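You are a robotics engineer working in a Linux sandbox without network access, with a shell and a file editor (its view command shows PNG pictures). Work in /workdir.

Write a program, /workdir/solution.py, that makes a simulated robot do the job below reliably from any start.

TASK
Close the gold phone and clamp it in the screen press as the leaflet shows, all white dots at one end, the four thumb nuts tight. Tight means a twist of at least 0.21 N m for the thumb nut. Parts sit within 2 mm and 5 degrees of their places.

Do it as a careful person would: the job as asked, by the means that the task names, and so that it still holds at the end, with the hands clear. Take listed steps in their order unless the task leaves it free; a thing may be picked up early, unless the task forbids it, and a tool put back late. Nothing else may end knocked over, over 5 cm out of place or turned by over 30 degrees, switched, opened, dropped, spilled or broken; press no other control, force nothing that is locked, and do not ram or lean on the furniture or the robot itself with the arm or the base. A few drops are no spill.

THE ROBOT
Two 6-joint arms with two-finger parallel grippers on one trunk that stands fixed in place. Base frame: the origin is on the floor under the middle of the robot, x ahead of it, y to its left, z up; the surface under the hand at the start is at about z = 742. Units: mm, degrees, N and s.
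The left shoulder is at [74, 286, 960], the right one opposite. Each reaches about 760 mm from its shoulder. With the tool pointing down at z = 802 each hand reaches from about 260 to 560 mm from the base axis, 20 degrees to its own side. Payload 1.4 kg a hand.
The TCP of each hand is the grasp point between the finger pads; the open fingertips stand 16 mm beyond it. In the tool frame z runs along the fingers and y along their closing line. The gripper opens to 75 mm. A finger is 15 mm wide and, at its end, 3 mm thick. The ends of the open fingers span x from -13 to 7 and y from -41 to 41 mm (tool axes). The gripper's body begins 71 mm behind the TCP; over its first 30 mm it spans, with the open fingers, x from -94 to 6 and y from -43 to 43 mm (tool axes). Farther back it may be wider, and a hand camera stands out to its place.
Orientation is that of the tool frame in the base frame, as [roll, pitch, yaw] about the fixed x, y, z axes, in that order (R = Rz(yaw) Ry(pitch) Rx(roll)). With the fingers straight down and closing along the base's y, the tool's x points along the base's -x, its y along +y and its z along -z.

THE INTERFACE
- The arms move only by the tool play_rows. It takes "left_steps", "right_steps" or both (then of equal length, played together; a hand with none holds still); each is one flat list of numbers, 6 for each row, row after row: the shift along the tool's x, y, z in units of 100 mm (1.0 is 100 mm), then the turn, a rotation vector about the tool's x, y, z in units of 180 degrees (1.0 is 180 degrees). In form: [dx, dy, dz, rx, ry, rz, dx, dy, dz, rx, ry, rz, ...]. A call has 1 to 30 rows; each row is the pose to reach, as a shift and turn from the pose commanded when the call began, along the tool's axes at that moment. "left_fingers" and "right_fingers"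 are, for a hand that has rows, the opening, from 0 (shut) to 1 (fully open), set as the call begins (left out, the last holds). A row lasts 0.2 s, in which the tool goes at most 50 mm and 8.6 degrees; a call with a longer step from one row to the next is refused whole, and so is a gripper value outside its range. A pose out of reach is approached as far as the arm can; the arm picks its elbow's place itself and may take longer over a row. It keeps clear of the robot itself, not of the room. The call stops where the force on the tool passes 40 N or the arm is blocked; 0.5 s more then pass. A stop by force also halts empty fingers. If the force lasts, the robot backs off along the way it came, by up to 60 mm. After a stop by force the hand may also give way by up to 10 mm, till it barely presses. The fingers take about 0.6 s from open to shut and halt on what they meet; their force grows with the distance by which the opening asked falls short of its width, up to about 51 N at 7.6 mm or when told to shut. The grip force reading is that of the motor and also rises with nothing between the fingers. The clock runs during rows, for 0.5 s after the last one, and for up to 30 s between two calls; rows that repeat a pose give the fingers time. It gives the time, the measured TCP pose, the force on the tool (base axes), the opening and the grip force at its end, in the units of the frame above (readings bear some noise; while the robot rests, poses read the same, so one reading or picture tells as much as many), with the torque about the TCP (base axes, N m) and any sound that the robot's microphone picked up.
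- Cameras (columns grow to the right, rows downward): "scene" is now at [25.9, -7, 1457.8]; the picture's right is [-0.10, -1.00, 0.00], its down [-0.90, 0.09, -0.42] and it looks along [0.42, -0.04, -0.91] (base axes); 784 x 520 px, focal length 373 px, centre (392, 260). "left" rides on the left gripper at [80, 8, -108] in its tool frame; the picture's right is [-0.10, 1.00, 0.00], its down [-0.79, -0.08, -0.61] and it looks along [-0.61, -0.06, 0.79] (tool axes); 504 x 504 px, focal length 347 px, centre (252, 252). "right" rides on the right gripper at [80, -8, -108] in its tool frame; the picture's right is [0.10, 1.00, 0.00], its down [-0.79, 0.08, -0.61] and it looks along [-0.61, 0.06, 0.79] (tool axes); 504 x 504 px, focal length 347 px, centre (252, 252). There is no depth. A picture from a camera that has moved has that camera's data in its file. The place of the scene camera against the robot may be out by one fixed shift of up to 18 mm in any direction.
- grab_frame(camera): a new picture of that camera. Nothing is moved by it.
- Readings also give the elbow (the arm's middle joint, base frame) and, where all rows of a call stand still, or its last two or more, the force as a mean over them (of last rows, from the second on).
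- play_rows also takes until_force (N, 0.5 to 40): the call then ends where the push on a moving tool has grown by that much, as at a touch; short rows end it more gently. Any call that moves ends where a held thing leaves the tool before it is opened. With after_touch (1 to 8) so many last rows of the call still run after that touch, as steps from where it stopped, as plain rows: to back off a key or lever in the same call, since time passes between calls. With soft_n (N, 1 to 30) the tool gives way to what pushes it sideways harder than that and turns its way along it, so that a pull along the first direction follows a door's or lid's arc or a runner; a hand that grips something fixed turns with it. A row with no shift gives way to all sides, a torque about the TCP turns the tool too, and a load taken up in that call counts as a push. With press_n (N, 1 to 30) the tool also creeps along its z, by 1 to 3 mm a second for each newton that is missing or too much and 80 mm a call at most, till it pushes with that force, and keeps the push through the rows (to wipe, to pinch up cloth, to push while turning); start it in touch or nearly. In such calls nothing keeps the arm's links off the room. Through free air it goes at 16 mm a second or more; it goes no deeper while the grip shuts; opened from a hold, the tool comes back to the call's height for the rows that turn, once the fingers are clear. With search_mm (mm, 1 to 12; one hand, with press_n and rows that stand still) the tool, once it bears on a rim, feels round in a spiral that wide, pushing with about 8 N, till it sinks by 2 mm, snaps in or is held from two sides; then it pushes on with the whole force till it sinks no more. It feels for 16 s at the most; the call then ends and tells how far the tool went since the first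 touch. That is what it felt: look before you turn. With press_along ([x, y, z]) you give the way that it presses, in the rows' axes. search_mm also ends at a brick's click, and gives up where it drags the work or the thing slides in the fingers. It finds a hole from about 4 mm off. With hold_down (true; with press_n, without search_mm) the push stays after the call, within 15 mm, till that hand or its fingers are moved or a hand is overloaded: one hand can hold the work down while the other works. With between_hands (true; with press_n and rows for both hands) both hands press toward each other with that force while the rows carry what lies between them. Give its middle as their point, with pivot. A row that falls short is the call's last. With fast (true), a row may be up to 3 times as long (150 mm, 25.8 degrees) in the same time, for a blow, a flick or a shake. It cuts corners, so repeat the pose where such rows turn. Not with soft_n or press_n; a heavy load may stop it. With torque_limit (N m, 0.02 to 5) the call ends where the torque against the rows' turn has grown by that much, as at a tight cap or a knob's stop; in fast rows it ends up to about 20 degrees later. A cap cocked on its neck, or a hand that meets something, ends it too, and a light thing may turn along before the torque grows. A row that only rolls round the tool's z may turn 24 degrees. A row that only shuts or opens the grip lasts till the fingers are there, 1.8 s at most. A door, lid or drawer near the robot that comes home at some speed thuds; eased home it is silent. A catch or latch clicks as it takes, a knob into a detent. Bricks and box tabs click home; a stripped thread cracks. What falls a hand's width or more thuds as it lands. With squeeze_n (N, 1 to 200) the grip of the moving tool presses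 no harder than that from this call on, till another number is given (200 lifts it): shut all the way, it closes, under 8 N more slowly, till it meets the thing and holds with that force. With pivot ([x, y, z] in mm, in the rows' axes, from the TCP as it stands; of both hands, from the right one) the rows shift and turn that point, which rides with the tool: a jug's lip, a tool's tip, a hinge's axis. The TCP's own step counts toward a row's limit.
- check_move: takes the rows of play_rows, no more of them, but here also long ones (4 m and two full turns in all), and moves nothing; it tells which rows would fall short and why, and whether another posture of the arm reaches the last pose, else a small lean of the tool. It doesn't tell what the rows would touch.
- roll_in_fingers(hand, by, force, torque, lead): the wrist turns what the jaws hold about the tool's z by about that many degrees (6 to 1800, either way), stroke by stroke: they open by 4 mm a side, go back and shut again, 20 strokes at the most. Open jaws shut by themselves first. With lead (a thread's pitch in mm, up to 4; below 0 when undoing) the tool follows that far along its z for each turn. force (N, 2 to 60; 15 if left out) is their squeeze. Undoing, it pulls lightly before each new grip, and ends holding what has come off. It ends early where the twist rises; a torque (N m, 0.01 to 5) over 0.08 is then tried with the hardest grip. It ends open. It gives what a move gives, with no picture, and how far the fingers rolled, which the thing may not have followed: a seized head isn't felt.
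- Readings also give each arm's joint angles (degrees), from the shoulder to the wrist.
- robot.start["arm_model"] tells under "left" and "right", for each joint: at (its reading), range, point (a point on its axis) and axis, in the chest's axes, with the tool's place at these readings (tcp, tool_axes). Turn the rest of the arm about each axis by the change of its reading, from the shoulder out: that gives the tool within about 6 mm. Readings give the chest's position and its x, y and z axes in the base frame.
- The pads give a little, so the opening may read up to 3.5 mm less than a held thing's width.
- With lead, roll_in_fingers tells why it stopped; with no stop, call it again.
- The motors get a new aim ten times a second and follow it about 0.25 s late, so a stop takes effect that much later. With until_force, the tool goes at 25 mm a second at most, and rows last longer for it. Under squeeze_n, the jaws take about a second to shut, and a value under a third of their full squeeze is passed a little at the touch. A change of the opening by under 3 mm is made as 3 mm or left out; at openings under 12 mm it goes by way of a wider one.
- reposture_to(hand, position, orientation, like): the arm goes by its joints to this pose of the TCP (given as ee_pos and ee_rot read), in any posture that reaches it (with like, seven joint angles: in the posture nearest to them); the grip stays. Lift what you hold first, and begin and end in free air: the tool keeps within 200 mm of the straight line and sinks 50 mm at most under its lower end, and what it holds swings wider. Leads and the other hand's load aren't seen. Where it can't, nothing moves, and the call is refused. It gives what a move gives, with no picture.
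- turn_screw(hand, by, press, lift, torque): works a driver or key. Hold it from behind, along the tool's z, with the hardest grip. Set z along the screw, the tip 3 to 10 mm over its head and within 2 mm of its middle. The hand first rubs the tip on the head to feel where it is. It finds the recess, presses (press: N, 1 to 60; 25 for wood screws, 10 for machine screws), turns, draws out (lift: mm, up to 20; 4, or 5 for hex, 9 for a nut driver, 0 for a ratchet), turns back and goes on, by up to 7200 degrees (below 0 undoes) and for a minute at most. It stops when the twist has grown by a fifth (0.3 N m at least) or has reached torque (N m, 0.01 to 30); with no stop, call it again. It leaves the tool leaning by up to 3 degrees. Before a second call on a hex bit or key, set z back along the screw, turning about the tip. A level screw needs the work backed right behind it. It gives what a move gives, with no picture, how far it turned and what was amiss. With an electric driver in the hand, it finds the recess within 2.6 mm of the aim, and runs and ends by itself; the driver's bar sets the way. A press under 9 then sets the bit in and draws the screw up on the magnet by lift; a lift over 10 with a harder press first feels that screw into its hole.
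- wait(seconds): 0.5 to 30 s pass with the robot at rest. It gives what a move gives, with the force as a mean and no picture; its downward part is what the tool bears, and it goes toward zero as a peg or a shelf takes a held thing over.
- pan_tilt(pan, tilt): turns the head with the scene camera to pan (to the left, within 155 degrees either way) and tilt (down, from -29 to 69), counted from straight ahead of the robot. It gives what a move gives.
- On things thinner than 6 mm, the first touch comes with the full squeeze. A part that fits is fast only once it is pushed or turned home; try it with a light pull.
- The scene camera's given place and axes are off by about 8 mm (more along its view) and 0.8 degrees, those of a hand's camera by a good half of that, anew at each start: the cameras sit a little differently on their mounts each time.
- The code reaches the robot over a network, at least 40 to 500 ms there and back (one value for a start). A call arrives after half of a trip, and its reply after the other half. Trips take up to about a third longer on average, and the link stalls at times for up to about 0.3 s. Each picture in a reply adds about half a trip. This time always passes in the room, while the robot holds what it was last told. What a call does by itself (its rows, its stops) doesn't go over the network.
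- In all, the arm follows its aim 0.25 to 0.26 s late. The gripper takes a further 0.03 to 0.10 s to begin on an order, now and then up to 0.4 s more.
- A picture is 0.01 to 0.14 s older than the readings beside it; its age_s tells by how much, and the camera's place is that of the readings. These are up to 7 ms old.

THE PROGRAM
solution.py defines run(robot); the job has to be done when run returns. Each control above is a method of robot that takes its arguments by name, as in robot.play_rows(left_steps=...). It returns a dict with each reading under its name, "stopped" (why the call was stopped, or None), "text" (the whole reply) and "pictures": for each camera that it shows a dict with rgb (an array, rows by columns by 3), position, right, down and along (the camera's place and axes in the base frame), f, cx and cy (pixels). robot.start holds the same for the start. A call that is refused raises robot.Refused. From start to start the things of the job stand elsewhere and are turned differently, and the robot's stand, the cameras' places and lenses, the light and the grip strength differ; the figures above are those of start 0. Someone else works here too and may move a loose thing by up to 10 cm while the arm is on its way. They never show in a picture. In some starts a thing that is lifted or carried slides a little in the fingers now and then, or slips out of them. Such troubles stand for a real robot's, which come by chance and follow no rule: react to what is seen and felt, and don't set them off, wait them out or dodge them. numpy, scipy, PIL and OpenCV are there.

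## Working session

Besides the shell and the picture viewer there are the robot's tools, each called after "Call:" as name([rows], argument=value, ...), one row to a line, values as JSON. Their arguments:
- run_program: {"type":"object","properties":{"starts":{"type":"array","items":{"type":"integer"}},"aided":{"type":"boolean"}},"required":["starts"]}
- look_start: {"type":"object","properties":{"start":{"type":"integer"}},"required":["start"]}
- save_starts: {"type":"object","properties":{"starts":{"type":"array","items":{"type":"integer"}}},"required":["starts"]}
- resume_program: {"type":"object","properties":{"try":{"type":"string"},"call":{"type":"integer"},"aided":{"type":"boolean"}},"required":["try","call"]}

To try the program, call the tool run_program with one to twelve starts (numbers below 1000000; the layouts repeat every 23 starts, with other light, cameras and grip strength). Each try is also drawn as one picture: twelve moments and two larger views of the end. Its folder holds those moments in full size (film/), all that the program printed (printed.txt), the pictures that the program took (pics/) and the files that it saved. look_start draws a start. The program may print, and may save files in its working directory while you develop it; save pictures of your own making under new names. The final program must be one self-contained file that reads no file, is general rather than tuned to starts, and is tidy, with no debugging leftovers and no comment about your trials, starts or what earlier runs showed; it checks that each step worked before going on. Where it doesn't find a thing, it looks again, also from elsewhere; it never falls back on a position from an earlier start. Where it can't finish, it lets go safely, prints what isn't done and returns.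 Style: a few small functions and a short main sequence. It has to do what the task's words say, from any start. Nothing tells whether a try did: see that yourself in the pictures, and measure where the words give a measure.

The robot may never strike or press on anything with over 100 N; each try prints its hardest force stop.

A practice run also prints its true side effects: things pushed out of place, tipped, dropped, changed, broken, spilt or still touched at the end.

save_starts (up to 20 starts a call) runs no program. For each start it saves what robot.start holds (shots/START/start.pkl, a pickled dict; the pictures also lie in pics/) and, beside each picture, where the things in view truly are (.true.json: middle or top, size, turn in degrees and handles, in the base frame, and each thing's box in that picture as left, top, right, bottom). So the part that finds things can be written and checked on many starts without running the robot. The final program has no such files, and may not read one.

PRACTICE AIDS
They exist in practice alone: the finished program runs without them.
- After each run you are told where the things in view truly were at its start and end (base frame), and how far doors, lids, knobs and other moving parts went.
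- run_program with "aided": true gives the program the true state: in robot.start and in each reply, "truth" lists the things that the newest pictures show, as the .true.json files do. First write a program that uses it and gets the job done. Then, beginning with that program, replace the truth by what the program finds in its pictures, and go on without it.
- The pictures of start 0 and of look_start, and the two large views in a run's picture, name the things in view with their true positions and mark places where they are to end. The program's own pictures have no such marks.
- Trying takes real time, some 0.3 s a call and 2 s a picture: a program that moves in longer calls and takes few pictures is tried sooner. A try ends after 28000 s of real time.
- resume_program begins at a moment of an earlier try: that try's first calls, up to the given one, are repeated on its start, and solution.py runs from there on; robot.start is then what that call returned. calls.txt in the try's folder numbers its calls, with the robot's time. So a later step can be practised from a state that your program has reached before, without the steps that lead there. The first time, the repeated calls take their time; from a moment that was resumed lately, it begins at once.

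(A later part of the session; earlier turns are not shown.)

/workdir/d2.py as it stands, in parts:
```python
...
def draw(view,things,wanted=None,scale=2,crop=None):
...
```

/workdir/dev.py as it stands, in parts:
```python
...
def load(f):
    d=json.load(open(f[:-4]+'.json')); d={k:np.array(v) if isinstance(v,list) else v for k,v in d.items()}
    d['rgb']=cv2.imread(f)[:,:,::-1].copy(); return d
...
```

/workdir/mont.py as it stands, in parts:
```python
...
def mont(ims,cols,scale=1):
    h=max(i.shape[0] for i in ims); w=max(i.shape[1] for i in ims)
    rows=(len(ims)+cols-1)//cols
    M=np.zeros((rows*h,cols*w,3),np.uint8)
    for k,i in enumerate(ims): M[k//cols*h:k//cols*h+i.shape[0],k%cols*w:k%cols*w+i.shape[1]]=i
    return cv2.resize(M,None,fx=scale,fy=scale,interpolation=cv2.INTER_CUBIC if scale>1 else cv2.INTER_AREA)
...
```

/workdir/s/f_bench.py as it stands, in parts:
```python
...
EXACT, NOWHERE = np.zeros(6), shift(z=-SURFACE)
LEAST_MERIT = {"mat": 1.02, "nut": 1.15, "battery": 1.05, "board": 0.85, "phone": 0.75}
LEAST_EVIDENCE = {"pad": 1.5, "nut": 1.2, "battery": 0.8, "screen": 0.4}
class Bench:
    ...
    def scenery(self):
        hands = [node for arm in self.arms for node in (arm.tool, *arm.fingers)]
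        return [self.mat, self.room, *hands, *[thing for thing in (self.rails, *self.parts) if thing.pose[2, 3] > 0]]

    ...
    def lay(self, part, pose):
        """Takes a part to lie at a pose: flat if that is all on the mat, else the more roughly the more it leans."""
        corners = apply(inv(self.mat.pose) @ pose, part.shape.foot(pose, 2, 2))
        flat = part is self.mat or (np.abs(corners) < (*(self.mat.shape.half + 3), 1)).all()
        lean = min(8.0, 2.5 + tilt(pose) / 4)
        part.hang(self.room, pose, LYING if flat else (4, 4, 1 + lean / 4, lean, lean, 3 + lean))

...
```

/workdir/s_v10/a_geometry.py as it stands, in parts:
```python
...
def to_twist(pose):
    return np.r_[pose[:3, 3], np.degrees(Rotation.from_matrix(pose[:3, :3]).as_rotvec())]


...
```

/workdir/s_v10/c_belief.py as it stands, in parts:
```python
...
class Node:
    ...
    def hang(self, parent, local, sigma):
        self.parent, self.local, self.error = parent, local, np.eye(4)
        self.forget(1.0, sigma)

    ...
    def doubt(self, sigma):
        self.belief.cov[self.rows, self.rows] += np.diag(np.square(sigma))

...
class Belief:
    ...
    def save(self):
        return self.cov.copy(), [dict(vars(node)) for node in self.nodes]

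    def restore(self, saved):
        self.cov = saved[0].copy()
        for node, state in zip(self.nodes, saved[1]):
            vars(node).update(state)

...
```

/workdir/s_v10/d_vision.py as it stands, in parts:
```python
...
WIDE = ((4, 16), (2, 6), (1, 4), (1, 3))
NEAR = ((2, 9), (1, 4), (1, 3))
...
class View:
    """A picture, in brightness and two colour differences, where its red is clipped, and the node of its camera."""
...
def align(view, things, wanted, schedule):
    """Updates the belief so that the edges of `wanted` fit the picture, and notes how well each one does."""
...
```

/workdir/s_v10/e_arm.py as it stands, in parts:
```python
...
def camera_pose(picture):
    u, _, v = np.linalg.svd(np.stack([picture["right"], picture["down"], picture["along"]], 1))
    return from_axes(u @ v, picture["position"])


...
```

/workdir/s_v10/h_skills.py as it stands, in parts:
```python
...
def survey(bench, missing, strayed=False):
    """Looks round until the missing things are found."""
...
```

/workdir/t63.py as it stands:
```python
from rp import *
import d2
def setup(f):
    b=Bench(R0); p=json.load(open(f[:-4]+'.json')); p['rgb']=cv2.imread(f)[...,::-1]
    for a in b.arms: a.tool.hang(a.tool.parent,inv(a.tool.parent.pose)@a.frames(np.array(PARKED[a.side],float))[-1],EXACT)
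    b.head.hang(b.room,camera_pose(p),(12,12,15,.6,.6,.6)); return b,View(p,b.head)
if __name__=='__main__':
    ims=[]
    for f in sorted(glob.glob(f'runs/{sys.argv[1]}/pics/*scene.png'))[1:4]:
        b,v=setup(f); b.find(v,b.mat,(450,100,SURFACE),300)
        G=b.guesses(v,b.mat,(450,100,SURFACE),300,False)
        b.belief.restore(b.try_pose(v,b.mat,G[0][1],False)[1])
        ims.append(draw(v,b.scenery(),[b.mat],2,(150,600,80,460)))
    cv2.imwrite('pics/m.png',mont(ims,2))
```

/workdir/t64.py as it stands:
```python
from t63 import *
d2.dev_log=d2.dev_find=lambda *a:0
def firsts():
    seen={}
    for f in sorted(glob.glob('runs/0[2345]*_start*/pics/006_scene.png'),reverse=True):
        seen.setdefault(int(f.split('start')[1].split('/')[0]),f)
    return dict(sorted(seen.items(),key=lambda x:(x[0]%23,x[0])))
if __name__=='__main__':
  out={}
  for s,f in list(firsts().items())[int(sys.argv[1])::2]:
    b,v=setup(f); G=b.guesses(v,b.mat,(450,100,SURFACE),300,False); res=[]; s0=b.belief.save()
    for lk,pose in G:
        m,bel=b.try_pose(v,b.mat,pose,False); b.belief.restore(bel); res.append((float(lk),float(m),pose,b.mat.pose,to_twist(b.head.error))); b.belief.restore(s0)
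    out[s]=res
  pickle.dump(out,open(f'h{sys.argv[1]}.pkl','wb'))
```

```bash
cd /workdir && cat rp.py | head -30; cat > t67.py <<'E'
from t64 import *
F=firsts(); R=pickle.load(open('mats.pkl','rb'))
def attempt(b,v,pose,mode):
    s0=b.belief.save()
    b.lay(b.mat,pose)
    if mode=='wide': align(v,b.scenery(),[b.mat],WIDE)
    elif mode=='twice':
        align(v,b.scenery(),[b.mat],NEAR); b.head.doubt((0,0,15,.3,.3,0)); b.lay(b.mat,b.mat.pose); align(v,b.scenery(),[b.mat],NEAR)
    elif mode=='loose':
        b.mat.doubt((8,8,0,0,0,0)); align(v,b.scenery(),[b.mat],NEAR)
    elif mode=='near': align(v,b.scenery(),[b.mat],NEAR)
    r=b.mat.match,b.mat.pose,b.head.error[2,3]; b.belief.restore(s0); return r
for mode in sys.argv[1:]:
    M=[];Zs=[];gap=[]
    for s in R:
        b,v=setup(F[s])
        best=max(R[s],key=lambda r:r[0]+r[1]); others=[0]
        for r in R[s]:
            m,P,z=attempt(b,v,r[2],mode)
            if r is best: M.append(m); Zs.append(z); mer=m+r[0]
            elif norm(P[:2,3]-best[3][:2,3])>30: others.append(m+r[0])
        gap.append((round(float(mer-max(others)),2),round(float(mer),2),s))
    print(mode,'match',np.percentile(M,(0,2,5,10,25,50)),'z',np.percentile(Zs,(0,5,25,50,75,95,100)),np.std(Zs),'\n  gaps',sorted(gap)[:6],'\n  merits',sorted(g[1:] for g in gap)[:6],flush=True)
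E
(time python3 t67.py near wide) 2>&1 & (python3 t67.py twice loose) 2>&1; wait
```

```text
"""replay helper: bench as logged at a picture"""
from d2 import *
class R0:
    start=pickle.load(open('/workdir/shots/0/start.pkl','rb'))
_G={}
def replay(run,pic):
    if run not in _G: _G.clear(); _G[run]=static(run),{c[3]:c[2].get('truth') for c in calls(run)}
    g,TR=_G[run]; v,p=g.raw[pic]; b=Bench(R0); N=b.belief.nodes
    for kind,pose,m,s,idx,par in sorted(v['things'],key=lambda t:t[0]!='phone' and t[0]!='base' and t[0]!='palm'):
        if par is None: continue
        P=b.room if kind=='palm' else N[par]; N[idx].hang(P,inv(P.pose)@pose,EXACT); N[idx].match,N[idx].seen=m,s
    rgb=p['rgb'] if p['rgb'].ndim==3 else cv2.imdecode(p['rgb'],1)
    cam=b.head if rgb.shape[1]>600 else min(b.arms,key=lambda a:norm(a.tool.pose[:3,3]-v['camera'][:3,3])).camera
    cam.hang(cam.parent,inv(cam.parent.pose)@v['camera'],EXACT)
    return b,View({**p,'rgb':rgb},cam),TR[v['call']]
def from_mark(run,mk):
    b=Bench(R0); s=pickle.load(open(rundir(run)+'/mark_%d.pkl'%mk,'rb')); N=b.belief.nodes; b.belief.cov=s['cov'].copy()
    for n,(p,l,e) in zip(N,s['nodes']): n.parent,n.local,n.error=(None if p is None else N[p]),l,e
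    for a,d in zip(b.arms,s['arms']): a.__dict__.update(d)
    return b
near match [0.61 0.65 0.68 0.7  0.85 0.93] z [-11.9   -3.38   3.05   8.93  14.67  22.61  47.92] 8.435819488316309 
  gaps [(0.09, 1.16, 31), (0.17, 0.9, 138), (0.24, 1.11, 0), (0.24, 1.17, 122), (0.24, 1.21, 76), (0.24, 1.33, 123)] 
  merits [(0.9, 138), (1.08, 16), (1.1, 41), (1.11, 0), (1.11, 34), (1.11, 90)]
twice match [0.61 0.69 0.71 0.81 0.89 0.94] z [-12.56  -3.89   3.14   9.81  15.87  25.5   49.36] 9.23696533540296 
  gaps [(0.1, 1.17, 31), (0.23, 1.21, 76), (0.24, 1.34, 123), (0.25, 0.97, 138), (0.25, 1.17, 122), (0.25, 1.29, 5)] 
  merits [(0.97, 138), (1.08, 16), (1.11, 136), (1.17, 31), (1.17, 122), (1.18, 113)]
wide match [0.51 0.63 0.67 0.7  0.85 0.93] z [-10.88  -3.37   3.06   8.76  14.65  21.41  26.46] 7.610089032925313 
  gaps [(0.09, 1.16, 31), (0.16, 0.88, 138), (0.19, 0.76, 113), (0.24, 1.11, 0), (0.24, 1.17, 122), (0.24, 1.21, 76)] 
  merits [(0.76, 113), (0.88, 138), (1.08, 16), (1.1, 41), (1.11, 0), (1.11, 34)]

real	0m39.384s
user	0m33.988s
sys	0m0.289s
loose match [0.61 0.65 0.68 0.73 0.87 0.93] z [-11.18  -3.53   2.77   8.31  13.74  21.06  44.57] 7.983631778297547 
  gaps [(0.1, 1.17, 31), (0.18, 0.9, 138), (0.22, 1.11, 0), (0.23, 1.21, 76), (0.25, 1.29, 5), (0.25, 1.34, 123)] 
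  merits [(0.9, 138), (1.07, 16), (1.11, 0), (1.11, 34), (1.11, 136), (1.14, 129)]
```

```bash
cd /workdir && sed -i 's/LEAST_MERIT = {"mat": 1.02,/LEAST_MERIT = {"mat": 0.85,/' s/f_bench.py && grep -n LEAST_MERIT s/f_bench.py && cat build.py | head -40 && ls d2.py -la
```

```text
8:LEAST_MERIT = {"mat": 0.85, "nut": 1.15, "battery": 1.05, "board": 0.85, "phone": 0.75}
156:        least = LEAST_MERIT.get(part.kind, 0.9) + 0.1 * (strayed and part.kind != "nut")
"""build.py [final | extra files...]"""
import sys,glob
src=''.join(open(f).read() for f in sorted(glob.glob('/workdir/s/[a-z]_*.py')))
if sys.argv[1:]==['final']:
    src=''.join(l for l in src.splitlines(True) if '#DEV' not in l)
else:
    src='import os\nos.environ["OPENBLAS_NUM_THREADS"]="1"\n'+src+'\ncv2.setNumThreads(1)\n'
    src+=open('/workdir/devhead.py').read()+''.join('\n'+open(f).read() for f in sys.argv[1:])
open('/workdir/solution.py','w').write(src); compile(src,'solution.py','exec')
-rw-r--r-- 1 agent agent 4573 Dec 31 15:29 d2.py
```

```bash
cd /workdir && cat > t68.py <<'E'
from t63 import *
ims=[]
for run in sys.argv[1:]:
    fs=sorted(glob.glob(f'runs/{run}/pics/*scene.png'))[1:4]
    b,v=setup(fs[0]); vs=[]
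    def views(bench,*a):
        for f in fs:
            p=json.load(open(f[:-4]+'.json')); p['rgb']=cv2.imread(f)[...,::-1]
            b.head.hang(b.room,camera_pose(p),(12,12,15,.6,.6,.6)); vs.append(View(p,b.head)); yield vs[-1]
    d2.views=views; d2.dev_find=d2.dev_view=lambda *a:0
    d2.dev_log=lambda *a: print(*a) if 'found' in a[0] else 0
    try: survey(b,[b.mat,*b.parts])
    except Trouble as e: print(e)
    print(len(vs),'views',to_twist(b.head.error))
    ims.append(draw(vs[-1],b.scenery(),[b.mat,*b.parts],3,(150,600,80,460)))
cv2.imwrite('pics/m.png',mont(ims,1))
E
python3 t68.py 057_start138; ls runs/057_start138
```

```text
found mat [427.71  19.45 742.  ] 45.47304019609173 0.002443697353119722 0.6134245511581853 0.8960453685810521 4
found base [475.26  93.66 742.89] -66.15886197328808 1.4552349672200153 0.9333378492100273 1.6983017740948234 3
found plate [339.29 218.03 742.  ] 45.5781885975035 0.016057513840714487 0.9999999999917527 1.885465085498192 2
found pad [382.31 -39.32 742.  ] -71.39083545514097 0.0023984966569554787 0.9999999999864949 2.02512383459648 2
found pad [208.8   78.22 742.  ] -44.98419101893108 0.00014274114921732165 0.9999999999644967 1.4704272150638316 4
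found screen [659.61 -74.44 749.  ] 45.08755521700799 0.48325094365387006 0.9042588107601339 1.6861034266964132 4
found phone [603.88  -9.17 742.  ] 53.20313386326592 0.006701486518679421 0.6856092477150205 1.059039827615762 3
found battery [ 476.42 -191.78  742.  ] 163.2628691428586 0.003694376039340473 0.9484360266345575 1.7453898835795953 2
found nut [315.91  40.05 742.  ] -3.9948024516132947 0.0006356096801543279 0.9999999999700263 1.8755622505841925 4
found nut [ 504.12 -118.52  742.  ] -4.008156726119547 0.0009658376401442674 0.982184446007861 1.820588326604022 4
found nut [ 550.63 -147.55  742.  ] -3.993896255780379 0.0008500859175886443 0.974404611928221 1.797212639195677 3
found nut [ 544.02 -250.52  742.01] -4.088502708696785 0.5973906405125108 0.9421061282886737 1.6230062251819843 2
found board [ 499.51 -288.94  741.96] -63.70173162708694 0.6094774454442143 0.7238414921037319 1.0201523937455776 4
1 views [-11.05   2.62  30.98  -0.14   0.51  -0.41]
calls.txt
film
film.png
pics
printed.txt
solution.py
```

View /workdir/pics/m.png

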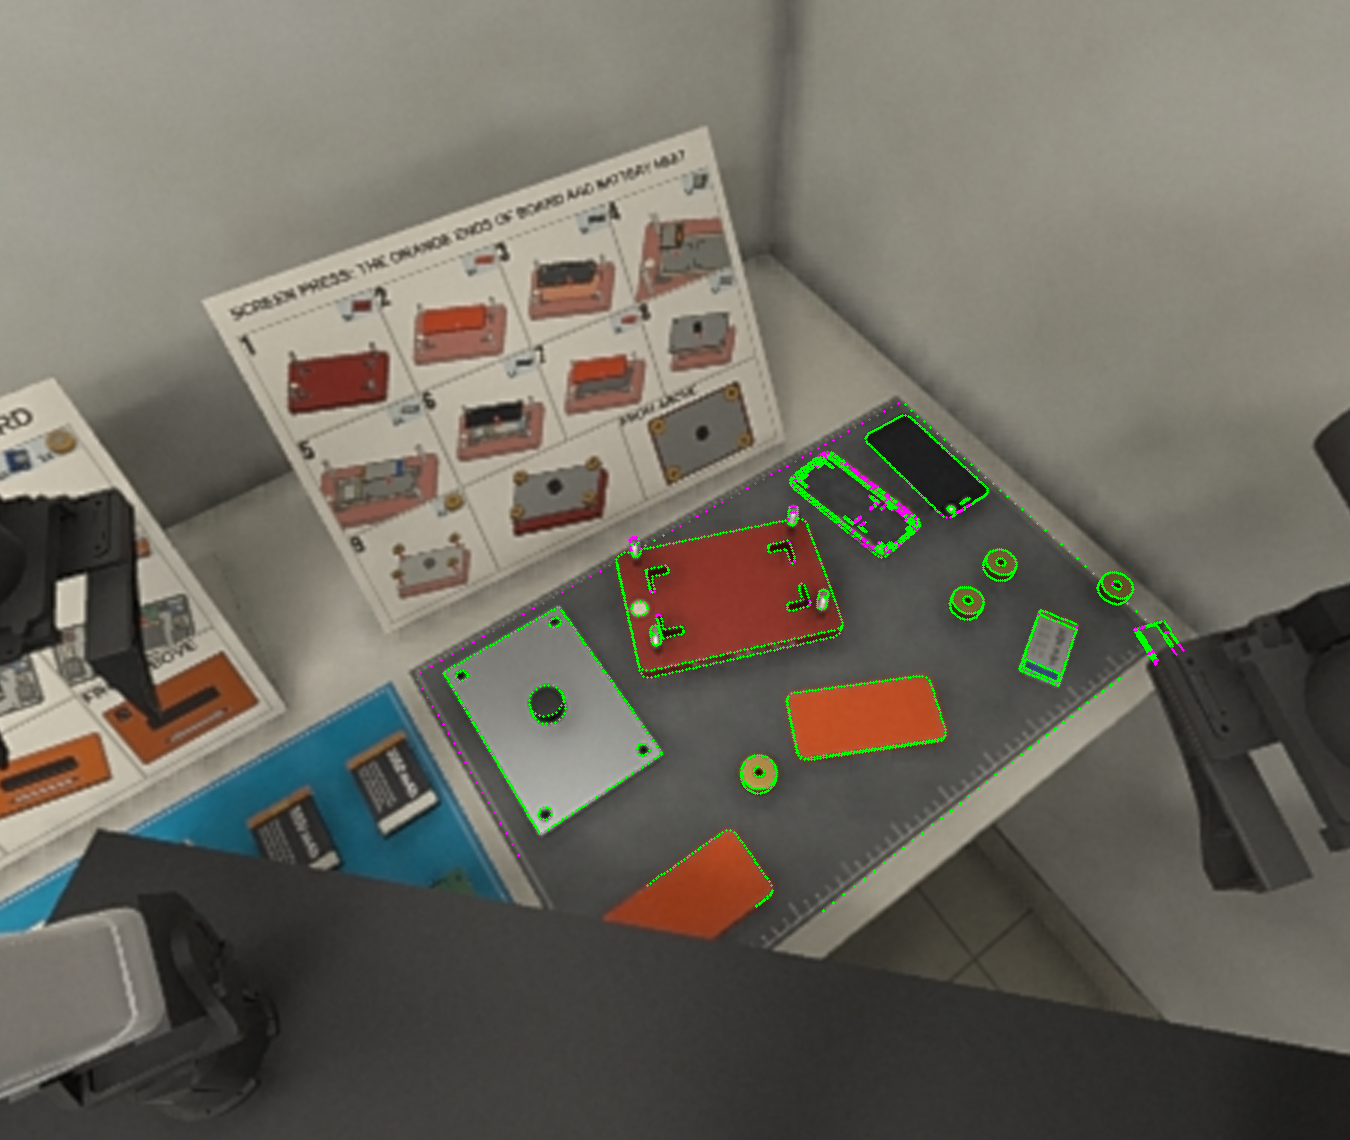

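```bash
cd /workdir && python3 build.py final && cp solution.py final_v4.py && rm -rf s_v11 && cp -r s s_v11 && diff final_v3.py final_v4.py; cat t53.py t54.py t55.py; python3 t55.py 057
```

```text
797c797
< LEAST_MERIT = {"mat": 1.02, "nut": 1.15, "battery": 1.05, "board": 0.85, "phone": 0.75}
---
> LEAST_MERIT = {"mat": 0.85, "nut": 1.15, "battery": 1.05, "board": 0.85, "phone": 0.75}
"""pictures just after a part was let go over the press"""
import sys,glob,json,os,cv2,numpy as np
from mont import mont
B={112:(546,154,-46),113:(499,46,-44),114:(530,82,-54),115:(466,72,-66),116:(533,276,-10),117:(473,276,-150),118:(559,240,-45),119:(509,54,-2),120:(494,186,136),121:(449,239,56),122:(425,54,-45),123:(428,255,-56)}
def pics(s):
    F=sorted(glob.glob(f'runs/054_start{s}/pics/*.png'),key=lambda f:int(os.path.basename(f).split('_')[0]))
    out=[];prev=None
    for f in F:
        j=json.load(open(f[:-4]+'.json'))
        if 'scene' in f: prev=None; continue
        p=np.array(j['position']); R=np.array([j['right'],j['down'],j['along']]).T
        tcp=p+R@np.array([0,-2,134.])
        if prev is not None and np.linalg.norm((tcp-prev)[:2])<14 and 18<(tcp-prev)[2] and np.linalg.norm(tcp[:2]-B[s][:2])<60:
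            out.append(f)
        prev=tcp
    return out
if __name__=='__main__':
    for s in B: print(s,[os.path.basename(f)[:-4] for f in pics(s)])
from t53 import *
def show(S,out):
    ims=[]
    for s in S:
        F=pics(s)
        k=[-4,-3,-2] if s!=123 else [-5,-4,-2]
        for f in [F[i] for i in k]:
            im=cv2.imread(f)[::-1,::-1][110:470,40:464].copy()
            cv2.putText(im,f"{s} "+os.path.basename(f)[:-4],(4,16),0,.6,(0,255,255),2); ims.append(im)
    cv2.imwrite(out,mont(ims,3))
show([112,113,114,115],'pics/m1.png');show([116,117,118,119],'pics/m2.png');show([120,121,122,123],'pics/m3.png')
import sys,glob,os,cv2
from mont import mont
ims=[]
for d in sorted(glob.glob(f'runs/{sys.argv[1]}_start*')):
    F=sorted(glob.glob(d+'/pics/*.png'),key=lambda f:int(os.path.basename(f).split('_')[0]))[3:]
    L=open(d+'/calls.txt').read().splitlines()
    N=[int(l.split()[0]) for l in L if 'grab_frame' in l]
    print(d,len(F),len(N))
    for l in L:
        if 'reposture' in l:
            c=int(l.split()[0]); k=max(i for i,n in enumerate(N) if n<c); print('  ',l.strip())
            nxt=[f for f in F[k+1:] if 'scene' not in f][:1]
            for f in [F[k]]+nxt:
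                im=cv2.resize(cv2.imread(f)[::-1,::-1],(320,320),interpolation=cv2.INTER_AREA)
                cv2.putText(im,d[-3:]+' '+os.path.basename(f)[:-4],(4,16),0,.6,(0,255,255),2); ims.append(im)
cv2.imwrite('pics/m.png',mont(ims,4))
runs/057_start125 162 162
   345 684.8 s reposture_to
runs/057_start134 129 129
runs/057_start135 161 161
   309 512.6 s reposture_to
runs/057_start136 149 149
runs/057_start137 172 172
   100 163.2 s reposture_to
runs/057_start138 3 3
runs/057_start139 137 137
   76 136.2 s reposture_to
runs/057_start140 147 147
   46 82.8 s reposture_to
   225 332.9 s reposture_to
runs/057_start146 133 133
   75 126.0 s reposture_to
   172 275.1 s reposture_to
runs/057_start147 165 165
   114 180.7 s reposture_to
runs/057_start149 142 142
runs/057_start157 144 144
```

Call:
run_program(starts=[138,161,141,142,143,144,145,148,150,151,152,153])

```text
start 138: the program ran to its end; ended at 1808 s after 992 calls; force stops 0; side effects: none; picture: runs/058_start138/film.png
truly, at the start (base frame, mm): screen press base middle [466.0, 72.0, 770.0], turned -66.0 degrees; pressing pad middle [201.0, 60.0, 744.0], turned -45.0 degrees; open gold phone middle [592.0, -31.0, 745.0], turned 53.0 degrees; small logic board middle [487.0, -309.0, 744.0], turned -64.0 degrees; narrow silver battery middle [465.0, -212.0, 744.0], turned 163.0 degrees; small phone screen middle [647.0, -95.0, 751.0], turned 45.0 degrees; pressing pad middle [373.0, -59.0, 744.0], turned 108.0 degrees; press plate middle [332.0, 198.0, 756.0], turned 45.0 degrees; thumb nut middle [493.0, -138.0, 749.0], turned 6.0 degrees; thumb nut middle [538.0, -168.0, 749.0], turned 140.0 degrees; thumb nut middle [532.0, -271.0, 749.0], turned -129.0 degrees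; thumb nut middle [307.0, 21.0, 749.0], turned 98.0 degrees; tablet battery middle [255.0, 304.0, 745.0], turned -45.0 degrees; tablet main board middle [152.0, 258.0, 751.0], turned -45.0 degrees; press leaflet middle [591.0, 265.0, 873.0], turned -48.0 degrees; tablet battery middle [198.0, 361.0, 745.0], turned -45.0 degrees
truly, at the end (base frame, mm): screen press base middle [466.0, 72.0, 770.0], turned -66.0 degrees; press plate middle [466.0, 72.0, 791.0], turned 113.0 degrees; thumb nut middle [396.0, 120.0, 790.0], turned 13.0 degrees; thumb nut middle [479.0, 156.0, 790.0], turned 134.0 degrees; thumb nut middle [454.0, -12.0, 790.0], turned -70.0 degrees; thumb nut middle [536.0, 24.0, 790.0], turned 107.0 degrees; tablet battery middle [198.0, 361.0, 745.0], turned -45.0 degrees; tablet battery middle [255.0, 304.0, 745.0], turned -45.0 degrees; tablet main board middle [152.0, 258.0, 751.0], turned -45.0 degrees; open tablet middle [57.0, 467.0, 755.0], turned -45.0 degrees; tablet leaflet middle [218.0, 628.0, 873.0], turned -45.0 degrees; press leaflet middle [591.0, 265.0, 873.0], turned -48.0 degrees

start 161: the program ran to its end; ended at 1746 s after 1065 calls; force stops 0; side effects: none; picture: runs/058_start161/film.png
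truly, at the start (base frame, mm): screen press base middle [466.0, 72.0, 770.0], turned -66.0 degrees; pressing pad middle [201.0, 60.0, 744.0], turned -45.0 degrees; open gold phone middle [592.0, -31.0, 745.0], turned 53.0 degrees; small logic board middle [487.0, -309.0, 744.0], turned -64.0 degrees; narrow silver battery middle [465.0, -212.0, 744.0], turned 163.0 degrees; small phone screen middle [647.0, -95.0, 751.0], turned 45.0 degrees; pressing pad middle [373.0, -59.0, 744.0], turned 108.0 degrees; press plate middle [332.0, 198.0, 756.0], turned 45.0 degrees; thumb nut middle [493.0, -138.0, 749.0], turned 6.0 degrees; thumb nut middle [538.0, -168.0, 749.0], turned 140.0 degrees; thumb nut middle [532.0, -271.0, 749.0], turned -129.0 degrees; thumb nut middle [307.0, 21.0, 749.0], turned 98.0 degrees; tablet main board middle [152.0, 258.0, 751.0], turned -45.0 degrees; tablet battery middle [255.0, 304.0, 745.0], turned -45.0 degrees; tablet battery middle [198.0, 361.0, 745.0], turned -45.0 degrees; press leaflet middle [591.0, 265.0, 873.0], turned -48.0 degrees
truly, at the end (base frame, mm): screen press base middle [466.0, 73.0, 770.0], turned -67.0 degrees; press plate middle [466.0, 72.0, 791.0], turned 113.0 degrees; thumb nut middle [396.0, 121.0, 790.0], turned -19.0 degrees; thumb nut middle [479.0, 156.0, 790.0], turned 128.0 degrees; thumb nut middle [454.0, -11.0, 790.0], turned -89.0 degrees; thumb nut middle [536.0, 24.0, 790.0], turned 104.0 degrees; tablet battery middle [198.0, 361.0, 745.0], turned -45.0 degrees; tablet battery middle [255.0, 304.0, 745.0], turned -45.0 degrees; tablet main board middle [152.0, 258.0, 751.0], turned -45.0 degrees; open tablet middle [57.0, 467.0, 755.0], turned -45.0 degrees; tablet leaflet middle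 [218.0, 628.0, 873.0], turned -45.0 degrees; press leaflet middle [591.0, 265.0, 873.0], turned -48.0 degrees

start 141: the program ran to its end; ended at 2203 s after 1430 calls; force stops 0; side effects: none; picture: runs/058_start141/film.png
truly, at the start (base frame, mm): screen press base middle [559.0, 240.0, 770.0], turned -44.0 degrees; pressing pad middle [269.0, 190.0, 744.0], turned -49.0 degrees; open gold phone middle [643.0, 99.0, 745.0], turned 43.0 degrees; small logic board middle [539.0, 36.0, 744.0], turned 117.0 degrees; narrow silver battery middle [568.0, -88.0, 744.0], turned -140.0 degrees; small phone screen middle [712.0, 46.0, 751.0], turned 43.0 degrees; pressing pad middle [402.0, 106.0, 744.0], turned 36.0 degrees; press plate middle [367.0, 298.0, 756.0], turned 47.0 degrees; thumb nut middle [451.0, 36.0, 749.0], turned -142.0 degrees; thumb nut middle [500.0, -64.0, 749.0], turned -179.0 degrees; thumb nut middle [623.0, -31.0, 749.0], turned -152.0 degrees; thumb nut middle [447.0, 216.0, 749.0], turned -28.0 degrees; shield can middle [194.0, 322.0, 744.0], turned -45.0 degrees; tablet main board middle [223.0, 400.0, 751.0], turned -45.0 degrees; tablet battery middle [325.0, 445.0, 745.0], turned -45.0 degrees; tablet battery middle [269.0, 502.0, 745.0], turned -45.0 degrees
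truly, at the end (base frame, mm): screen press base middle [559.0, 240.0, 770.0], turned -44.0 degrees; pressing pad middle [269.0, 190.0, 744.0], turned -49.0 degrees; open gold phone middle [559.0, 239.0, 766.0], turned 135.0 degrees; small logic board middle [589.0, 214.0, 766.0], turned 135.0 degrees; narrow silver battery middle [371.0, 86.0, 744.0], turned -60.0 degrees; small phone screen middle [712.0, 46.0, 751.0], turned 43.0 degrees; pressing pad middle [559.0, 240.0, 760.0], turned -44.0 degrees; press plate middle [367.0, 298.0, 756.0], turned 47.0 degrees; thumb nut middle [451.0, 36.0, 749.0], turned -142.0 degrees; thumb nut middle [500.0, -64.0, 749.0], turned -179.0 degrees; thumb nut middle [623.0, -31.0, 749.0], turned -152.0 degrees; thumb nut middle [447.0, 216.0, 749.0], turned -28.0 degrees; tablet main board middle [223.0, 400.0, 751.0], turned -45.0 degrees; shield can middle [194.0, 322.0, 744.0], turned -45.0 degrees; tablet battery middle [269.0, 502.0, 745.0], turned -45.0 degrees; tablet battery middle [325.0, 445.0, 745.0], turned -45.0 degrees
Stopped: the battery is not in its place. Not done: battery, screen, second pad, plate, a nut, a nut, a nut, a nut, running the nuts down, tightening the nuts

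start 142: the program ran to its end; ended at 1636 s after 1102 calls; force stops 0; side effects: none; picture: runs/058_start142/film.png
truly, at the start (base frame, mm): screen press base middle [509.0, 54.0, 770.0], turned -2.0 degrees; pressing pad middle [269.0, 62.0, 744.0], turned -44.0 degrees; open gold phone middle [646.0, -40.0, 745.0], turned 39.0 degrees; small logic board middle [467.0, -130.0, 744.0], turned 67.0 degrees; narrow silver battery middle [573.0, -198.0, 744.0], turned 126.0 degrees; small phone screen middle [702.0, -102.0, 751.0], turned 42.0 degrees; pressing pad middle [371.0, -45.0, 744.0], turned 138.0 degrees; press plate middle [403.0, 198.0, 756.0], turned 45.0 degrees; thumb nut middle [574.0, -121.0, 749.0], turned 131.0 degrees; thumb nut middle [550.0, -266.0, 749.0], turned -62.0 degrees; thumb nut middle [661.0, -197.0, 749.0], turned -31.0 degrees; thumb nut middle [333.0, 86.0, 749.0], turned 134.0 degrees; shield can middle [194.0, 180.0, 744.0], turned -45.0 degrees; tablet main board middle [223.0, 258.0, 751.0], turned -45.0 degrees; tablet battery middle [325.0, 304.0, 745.0], turned -45.0 degrees; tablet battery middle [269.0, 361.0, 745.0], turned -45.0 degrees
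truly, at the end (base frame, mm): screen press base middle [509.0, 54.0, 770.0], turned -2.0 degrees; press plate middle [509.0, 55.0, 791.0], turned -2.0 degrees; thumb nut middle [436.0, 11.0, 790.0], turned 131.0 degrees; thumb nut middle [438.0, 101.0, 790.0], turned -54.0 degrees; thumb nut middle [580.0, 7.0, 790.0], turned 6.0 degrees; thumb nut middle [582.0, 97.0, 790.0], turned 117.0 degrees; open tablet middle [127.0, 467.0, 755.0], turned -45.0 degrees; tablet battery middle [269.0, 361.0, 745.0], turned -45.0 degrees; tablet main board middle [223.0, 258.0, 751.0], turned -45.0 degrees; tablet battery middle [325.0, 304.0, 745.0], turned -45.0 degrees; tablet leaflet middle [289.0, 628.0, 873.0], turned -45.0 degrees; shield can middle [194.0, 180.0, 744.0], turned -45.0 degrees

start 143: the program ran to its end; ended at 1567 s after 1029 calls; force stops 0; side effects: none; picture: runs/058_start143/film.png
truly, at the start (base frame, mm): screen press base middle [494.0, 186.0, 770.0], turned 136.0 degrees; pressing pad middle [247.0, 148.0, 744.0], turned -42.0 degrees; open gold phone middle [621.0, 77.0, 745.0], turned 38.0 degrees; small logic board middle [697.0, -43.0, 744.0], turned -95.0 degrees; narrow silver battery middle [398.0, -40.0, 744.0], turned 44.0 degrees; small phone screen middle [682.0, 11.0, 751.0], turned 45.0 degrees; pressing pad middle [389.0, 75.0, 744.0], turned -68.0 degrees; press plate middle [368.0, 304.0, 756.0], turned 45.0 degrees; thumb nut middle [484.0, -24.0, 749.0], turned 63.0 degrees; thumb nut middle [575.0, -59.0, 749.0], turned 115.0 degrees; thumb nut middle [451.0, -71.0, 749.0], turned 94.0 degrees; thumb nut middle [271.0, 231.0, 749.0], turned -165.0 degrees; tablet main board middle [187.0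, 364.0, 751.0], turned -45.0 degrees; tablet battery middle [290.0, 410.0, 745.0], turned -45.0 degrees; tablet battery middle [233.0, 467.0, 745.0], turned -45.0 degrees; press leaflet middle [691.0, 331.0, 873.0], turned -44.0 degrees
truly, at the end (base frame, mm): screen press base middle [494.0, 186.0, 770.0], turned 136.0 degrees; pressing pad middle [495.0, 186.0, 760.0], turned -44.0 degrees; press plate middle [494.0, 187.0, 791.0], turned 136.0 degrees; thumb nut middle [411.0, 204.0, 790.0], turned 63.0 degrees; thumb nut middle [474.0, 269.0, 790.0], turned 122.0 degrees; thumb nut middle [515.0, 104.0, 790.0], turned 93.0 degrees; thumb nut middle [577.0, 168.0, 790.0], turned -150.0 degrees; tablet main board middle [187.0, 364.0, 751.0], turned -45.0 degrees; tablet battery middle [233.0, 467.0, 745.0], turned -45.0 degrees; tablet battery middle [290.0, 410.0, 745.0], turned -45.0 degrees; open tablet middle [92.0, 573.0, 755.0], turned -45.0 degrees; tablet leaflet middle [254.0, 734.0, 873.0], turned -45.0 degrees

start 144: the program ran to its end; ended at 1919 s after 1036 calls; force stops 1, the hardest at 40 N; side effects: none; picture: runs/058_start144/film.png
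truly, at the start (base frame, mm): screen press base middle [450.0, 239.0, 770.0], turned 56.0 degrees; pressing pad middle [230.0, 230.0, 744.0], turned -45.0 degrees; open gold phone middle [617.0, 145.0, 745.0], turned 39.0 degrees; small logic board middle [691.0, 13.0, 743.0], turned -119.0 degrees; narrow silver battery middle [518.0, 101.0, 744.0], turned -52.0 degrees; small phone screen middle [674.0, 86.0, 751.0], turned 43.0 degrees; pressing pad middle [339.0, 120.0, 744.0], turned -45.0 degrees; press plate middle [368.0, 375.0, 756.0], turned 45.0 degrees; thumb nut middle [450.0, 74.0, 749.0], turned 98.0 degrees; thumb nut middle [537.0, 5.0, 749.0], turned 69.0 degrees; thumb nut middle [504.0, -41.0, 749.0], turned -158.0 degrees; thumb nut middle [258.0, 299.0, 749.0], turned -87.0 degrees; tablet battery middle [290.0, 481.0, 745.0], turned -45.0 degrees; tablet main board middle [187.0, 435.0, 751.0], turned -45.0 degrees; press leaflet middle [687.0, 376.0, 873.0], turned -44.0 degrees
truly, at the end (base frame, mm): screen press base middle [449.0, 239.0, 770.0], turned 56.0 degrees; press plate middle [450.0, 238.0, 791.0], turned 56.0 degrees; thumb nut middle [452.0, 324.0, 790.0], turned 99.0 degrees; thumb nut middle [527.0, 274.0, 790.0], turned 92.0 degrees; thumb nut middle [372.0, 204.0, 790.0], turned -169.0 degrees; thumb nut middle [447.0, 154.0, 790.0], turned -127.0 degrees; tablet main board middle [187.0, 435.0, 751.0], turned -45.0 degrees; tablet battery middle [290.0, 481.0, 745.0], turned -45.0 degrees; tablet battery middle [233.0, 537.0, 745.0], turned -45.0 degrees; open tablet middle [92.0, 643.0, 755.0], turned -45.0 degrees; tablet speaker middle [-32.0, 562.0, 745.0], turned -45.0 degrees; tablet leaflet middle [254.0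, 805.0, 873.0], turned -45.0 degrees

start 145: the program ran to its end; ended at 1327 s after 900 calls; force stops 0; side effects: none; picture: runs/058_start145/film.png
truly, at the start (base frame, mm): screen press base middle [425.0, 54.0, 770.0], turned -45.0 degrees; pressing pad middle [230.0, 88.0, 744.0], turned -45.0 degrees; open gold phone middle [624.0, 2.0, 745.0], turned 46.0 degrees; small logic board middle [510.0, -215.0, 744.0], turned -72.0 degrees; narrow silver battery middle [483.0, -124.0, 744.0], turned 11.0 degrees; small phone screen middle [678.0, -51.0, 751.0], turned 44.0 degrees; pressing pad middle [390.0, -86.0, 744.0], turned 150.0 degrees; press plate middle [365.0, 229.0, 756.0], turned 43.0 degrees; thumb nut middle [455.0, -170.0, 749.0], turned -93.0 degrees; thumb nut middle [533.0, -62.0, 749.0], turned 110.0 degrees; thumb nut middle [636.0, -181.0, 747.0], turned 84.0 degrees; thumb nut middle [271.0, 150.0, 749.0], turned -117.0 degrees; tablet main board middle [187.0, 293.0, 751.0], turned -45.0 degrees; tablet battery middle [290.0, 339.0, 745.0], turned -45.0 degrees; tablet battery middle [233.0, 396.0, 745.0], turned -45.0 degrees; press leaflet middle [686.0, 259.0, 873.0], turned -44.0 degrees
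truly, at the end (base frame, mm): screen press base middle [425.0, 54.0, 770.0], turned -45.0 degrees; press plate middle [425.0, 54.0, 791.0], turned -46.0 degrees; thumb nut middle [343.0, 74.0, 790.0], turned 89.0 degrees; thumb nut middle [508.0, 35.0, 790.0], turned 101.0 degrees; thumb nut middle [444.0, -28.0, 790.0], turned 140.0 degrees; thumb nut middle [407.0, 137.0, 790.0], turned -125.0 degrees; tablet battery middle [233.0, 396.0, 745.0], turned -45.0 degrees; tablet main board middle [187.0, 293.0, 751.0], turned -45.0 degrees; tablet battery middle [290.0, 339.0, 745.0], turned -45.0 degrees; open tablet middle [92.0, 502.0, 755.0], turned -45.0 degrees; tablet leaflet middle [254.0, 664.0, 873.0], turned -45.0 degrees

start 148: the program ran to its end; ended at 1883 s after 656 calls; force stops 0; side effects: none; picture: runs/058_start148/film.png
truly, at the start (base frame, mm): screen press base middle [507.0, 141.0, 770.0], turned 59.0 degrees; pressing pad middle [236.0, 171.0, 744.0], turned -43.0 degrees; open gold phone middle [619.0, 74.0, 745.0], turned 45.0 degrees; small logic board middle [518.0, -152.0, 744.0], turned 46.0 degrees; narrow silver battery middle [473.0, -95.0, 744.0], turned -140.0 degrees; small phone screen middle [674.0, 15.0, 751.0], turned 47.0 degrees; pressing pad middle [348.0, 63.0, 744.0], turned -55.0 degrees; press plate middle [424.0, 315.0, 756.0], turned -46.0 degrees; thumb nut middle [422.0, -20.0, 749.0], turned -28.0 degrees; thumb nut middle [563.0, -6.0, 749.0], turned 127.0 degrees; thumb nut middle [548.0, -102.0, 749.0], turned 105.0 degrees; thumb nut middle [347.0, 183.0, 749.0], turned 68.0 degrees; tablet battery middle [290.0, 410.0, 745.0], turned -45.0 degrees; tablet main board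 middle [187.0, 364.0, 751.0], turned -45.0 degrees; tablet battery middle [233.0, 467.0, 745.0], turned -45.0 degrees; press leaflet middle [697.0, 308.0, 873.0], turned -48.0 degrees
truly, at the end (base frame, mm): screen press base middle [507.0, 141.0, 770.0], turned 59.0 degrees; pressing pad middle [236.0, 171.0, 744.0], turned -43.0 degrees; open gold phone middle [416.0, 120.0, 769.0], turned 57.0 degrees; small logic board middle [518.0, -152.0, 744.0], turned 46.0 degrees; narrow silver battery middle [473.0, -95.0, 744.0], turned -140.0 degrees; small phone screen middle [674.0, 15.0, 751.0], turned 47.0 degrees; pressing pad middle [507.0, 142.0, 760.0], turned -121.0 degrees; press plate middle [424.0, 315.0, 756.0], turned -46.0 degrees; thumb nut middle [422.0, -20.0, 749.0], turned -28.0 degrees; thumb nut middle [563.0, -6.0, 749.0], turned 127.0 degrees; thumb nut middle [548.0, -102.0, 749.0], turned 105.0 degrees; thumb nut middle [347.0, 183.0, 749.0], turned 68.0 degrees; tablet main board middle [187.0, 364.0, 751.0], turned -45.0 degrees; tablet battery middle [233.0, 467.0, 745.0], turned -45.0 degrees; tablet battery middle [290.0, 410.0, 745.0], turned -45.0 degrees; open tablet middle [92.0, 573.0, 755.0], turned -45.0 degrees
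Stopped: not found: phone. Not done: phone, board, battery, screen, second pad, plate, a nut, a nut, a nut, a nut, running the nuts down, tightening the nuts

start 150: the program ran to its end; ended at 2061 s after 1401 calls; force stops 0; side effects: none; picture: runs/058_start150/film.png
truly, at the start (base frame, mm): screen press base middle [508.0, 122.0, 770.0], turned -50.0 degrees; pressing pad middle [257.0, 107.0, 744.0], turned -34.0 degrees; open gold phone middle [610.0, 22.0, 745.0], turned 46.0 degrees; small logic board middle [433.0, -5.0, 744.0], turned -133.0 degrees; narrow silver battery middle [447.0, -93.0, 744.0], turned -127.0 degrees; small phone screen middle [676.0, -59.0, 751.0], turned 49.0 degrees; pressing pad middle [341.0, -19.0, 744.0], turned -43.0 degrees; press plate middle [366.0, 219.0, 756.0], turned 43.0 degrees; thumb nut middle [487.0, -144.0, 749.0], turned -11.0 degrees; thumb nut middle [581.0, -139.0, 749.0], turned 44.0 degrees; thumb nut middle [629.0, -190.0, 747.0], turned 60.0 degrees; thumb nut middle [403.0, 36.0, 749.0], turned -137.0 degrees; tablet battery middle [290.0, 339.0, 745.0], turned -45.0 degrees; tablet main board middle [187.0, 293.0, 751.0], turned -45.0 degrees; tablet battery middle [233.0, 396.0, 745.0], turned -45.0 degrees; press leaflet middle [629.0, 319.0, 873.0], turned -45.0 degrees
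truly, at the end (base frame, mm): screen press base middle [507.0, 122.0, 770.0], turned -50.0 degrees; press plate middle [508.0, 121.0, 791.0], turned -50.0 degrees; thumb nut middle [427.0, 148.0, 790.0], turned -2.0 degrees; thumb nut middle [496.0, 206.0, 790.0], turned 120.0 degrees; thumb nut middle [519.0, 38.0, 790.0], turned 116.0 degrees; thumb nut middle [588.0, 95.0, 790.0], turned -155.0 degrees; tablet battery middle [233.0, 396.0, 745.0], turned -45.0 degrees; tablet main board middle [187.0, 293.0, 751.0], turned -45.0 degrees; open tablet middle [92.0, 502.0, 755.0], turned -45.0 degrees; tablet battery middle [290.0, 339.0, 745.0], turned -45.0 degrees; tablet leaflet middle [254.0, 664.0, 873.0], turned -45.0 degrees

start 151: the program ran to its end; ended at 2132 s after 1080 calls; force stops 0; side effects: none; picture: runs/058_start151/film.png
truly, at the start (base frame, mm): screen press base middle [469.0, 211.0, 770.0], turned -13.0 degrees; pressing pad middle [203.0, 186.0, 744.0], turned -44.0 degrees; open gold phone middle [596.0, 106.0, 745.0], turned 49.0 degrees; small logic board middle [387.0, 96.0, 744.0], turned 94.0 degrees; narrow silver battery middle [298.0, 188.0, 744.0], turned 137.0 degrees; small phone screen middle [647.0, 46.0, 751.0], turned 45.0 degrees; pressing pad middle [325.0, 85.0, 744.0], turned -66.0 degrees; press plate middle [325.0, 339.0, 756.0], turned 47.0 degrees; thumb nut middle [532.0, 18.0, 749.0], turned 9.0 degrees; thumb nut middle [439.0, 56.0, 749.0], turned -54.0 degrees; thumb nut middle [240.0, 247.0, 749.0], turned 143.0 degrees; tablet battery middle [255.0, 445.0, 745.0], turned -45.0 degrees; press leaflet middle [674.0, 342.0, 873.0], turned -45.0 degrees
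truly, at the end (base frame, mm): screen press base middle [469.0, 212.0, 770.0], turned -13.0 degrees; press plate middle [468.0, 212.0, 791.0], turned -13.0 degrees; thumb nut middle [389.0, 184.0, 790.0], turned 13.0 degrees; thumb nut middle [549.0, 239.0, 790.0], turned 123.0 degrees; thumb nut middle [409.0, 271.0, 790.0], turned -39.0 degrees; thumb nut middle [529.0, 152.0, 790.0], turned -69.0 degrees; tablet main board middle [152.0, 400.0, 751.0], turned -45.0 degrees; tablet battery middle [255.0, 445.0, 745.0], turned -45.0 degrees; tablet battery middle [198.0, 502.0, 745.0], turned -45.0 degrees; open tablet middle [57.0, 608.0, 755.0], turned -45.0 degrees; tablet speaker middle [-67.0, 527.0, 745.0], turned -45.0 degrees; tablet leaflet middle [218.0, 770.0, 873.0], turned -45.0 degrees

start 152: the program ran to its end; ended at 1638 s after 1024 calls; force stops 0; side effects: none; picture: runs/058_start152/film.png
truly, at the start (base frame, mm): screen press base middle [479.0, 247.0, 770.0], turned -44.0 degrees; pressing pad middle [230.0, 230.0, 744.0], turned -45.0 degrees; open gold phone middle [623.0, 148.0, 745.0], turned 52.0 degrees; small logic board middle [600.0, -56.0, 744.0], turned 128.0 degrees; narrow silver battery middle [520.0, -47.0, 744.0], turned 68.0 degrees; small phone screen middle [681.0, 86.0, 751.0], turned 46.0 degrees; pressing pad middle [363.0, 138.0, 744.0], turned -64.0 degrees; press plate middle [367.0, 374.0, 756.0], turned 44.0 degrees; thumb nut middle [490.0, 42.0, 749.0], turned 110.0 degrees; thumb nut middle [537.0, 92.0, 749.0], turned -32.0 degrees; thumb nut middle [565.0, 41.0, 749.0], turned 112.0 degrees; thumb nut middle [288.0, 266.0, 749.0], turned -170.0 degrees; tablet main board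 middle [187.0, 435.0, 751.0], turned -45.0 degrees; tablet battery middle [290.0, 481.0, 745.0], turned -45.0 degrees; tablet battery middle [233.0, 537.0, 745.0], turned -45.0 degrees
truly, at the end (base frame, mm): screen press base middle [479.0, 247.0, 770.0], turned -44.0 degrees; press plate middle [479.0, 246.0, 791.0], turned 136.0 degrees; thumb nut middle [396.0, 265.0, 790.0], turned 140.0 degrees; thumb nut middle [459.0, 329.0, 790.0], turned 122.0 degrees; thumb nut middle [499.0, 165.0, 790.0], turned -23.0 degrees; thumb nut middle [562.0, 229.0, 790.0], turned -53.0 degrees; tablet main board middle [187.0, 435.0, 751.0], turned -45.0 degrees; tablet battery middle [290.0, 481.0, 745.0], turned -45.0 degrees; tablet battery middle [233.0, 537.0, 745.0], turned -45.0 degrees; open tablet middle [92.0, 643.0, 755.0], turned -45.0 degrees; tablet speaker middle [-32.0, 562.0, 745.0], turned -45.0 degrees; tablet leaflet middle [254.0, 805.0, 873.0], turned -45.0 degrees

start 153: the program ran to its end; ended at 1441 s after 897 calls; force stops 0; side effects: none; picture: runs/058_start153/film.png
truly, at the start (base frame, mm): screen press base middle [497.0, 195.0, 770.0], turned -51.0 degrees; pressing pad middle [259.0, 150.0, 744.0], turned -60.0 degrees; open gold phone middle [595.0, 57.0, 745.0], turned 42.0 degrees; small logic board middle [465.0, 39.0, 744.0], turned 92.0 degrees; narrow silver battery middle [439.0, -69.0, 744.0], turned -32.0 degrees; small phone screen middle [674.0, 15.0, 751.0], turned 49.0 degrees; pressing pad middle [351.0, 21.0, 744.0], turned -72.0 degrees; press plate middle [368.0, 304.0, 756.0], turned 45.0 degrees; thumb nut middle [595.0, -65.0, 749.0], turned -150.0 degrees; thumb nut middle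 [509.0, -56.0, 749.0], turned -24.0 degrees; thumb nut middle [529.0, -124.0, 749.0], turned 53.0 degrees; thumb nut middle [413.0, 114.0, 749.0], turned 41.0 degrees; tablet battery middle [290.0, 410.0, 745.0], turned -45.0 degrees; tablet main board middle [187.0, 364.0, 751.0], turned -45.0 degrees; tablet battery middle [233.0, 467.0, 745.0], turned -45.0 degrees; press leaflet middle [649.0, 351.0, 873.0], turned -46.0 degrees
truly, at the end (base frame, mm): screen press base middle [497.0, 195.0, 770.0], turned -51.0 degrees; pressing pad middle [498.0, 195.0, 760.0], turned -51.0 degrees; press plate middle [497.0, 195.0, 791.0], turned 129.0 degrees; thumb nut middle [487.0, 279.0, 790.0], turned -130.0 degrees; thumb nut middle [577.0, 166.0, 790.0], turned -46.0 degrees; thumb nut middle [507.0, 110.0, 790.0], turned 45.0 degrees; thumb nut middle [417.0, 223.0, 790.0], turned 47.0 degrees; tablet main board middle [187.0, 364.0, 751.0], turned -45.0 degrees; tablet battery middle [233.0, 467.0, 745.0], turned -45.0 degrees; tablet battery middle [290.0, 410.0, 745.0], turned -45.0 degrees; open tablet middle [92.0, 573.0, 755.0], turned -45.0 degrees; tablet leaflet middle [254.0, 734.0, 873.0], turned -45.0 degrees
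```

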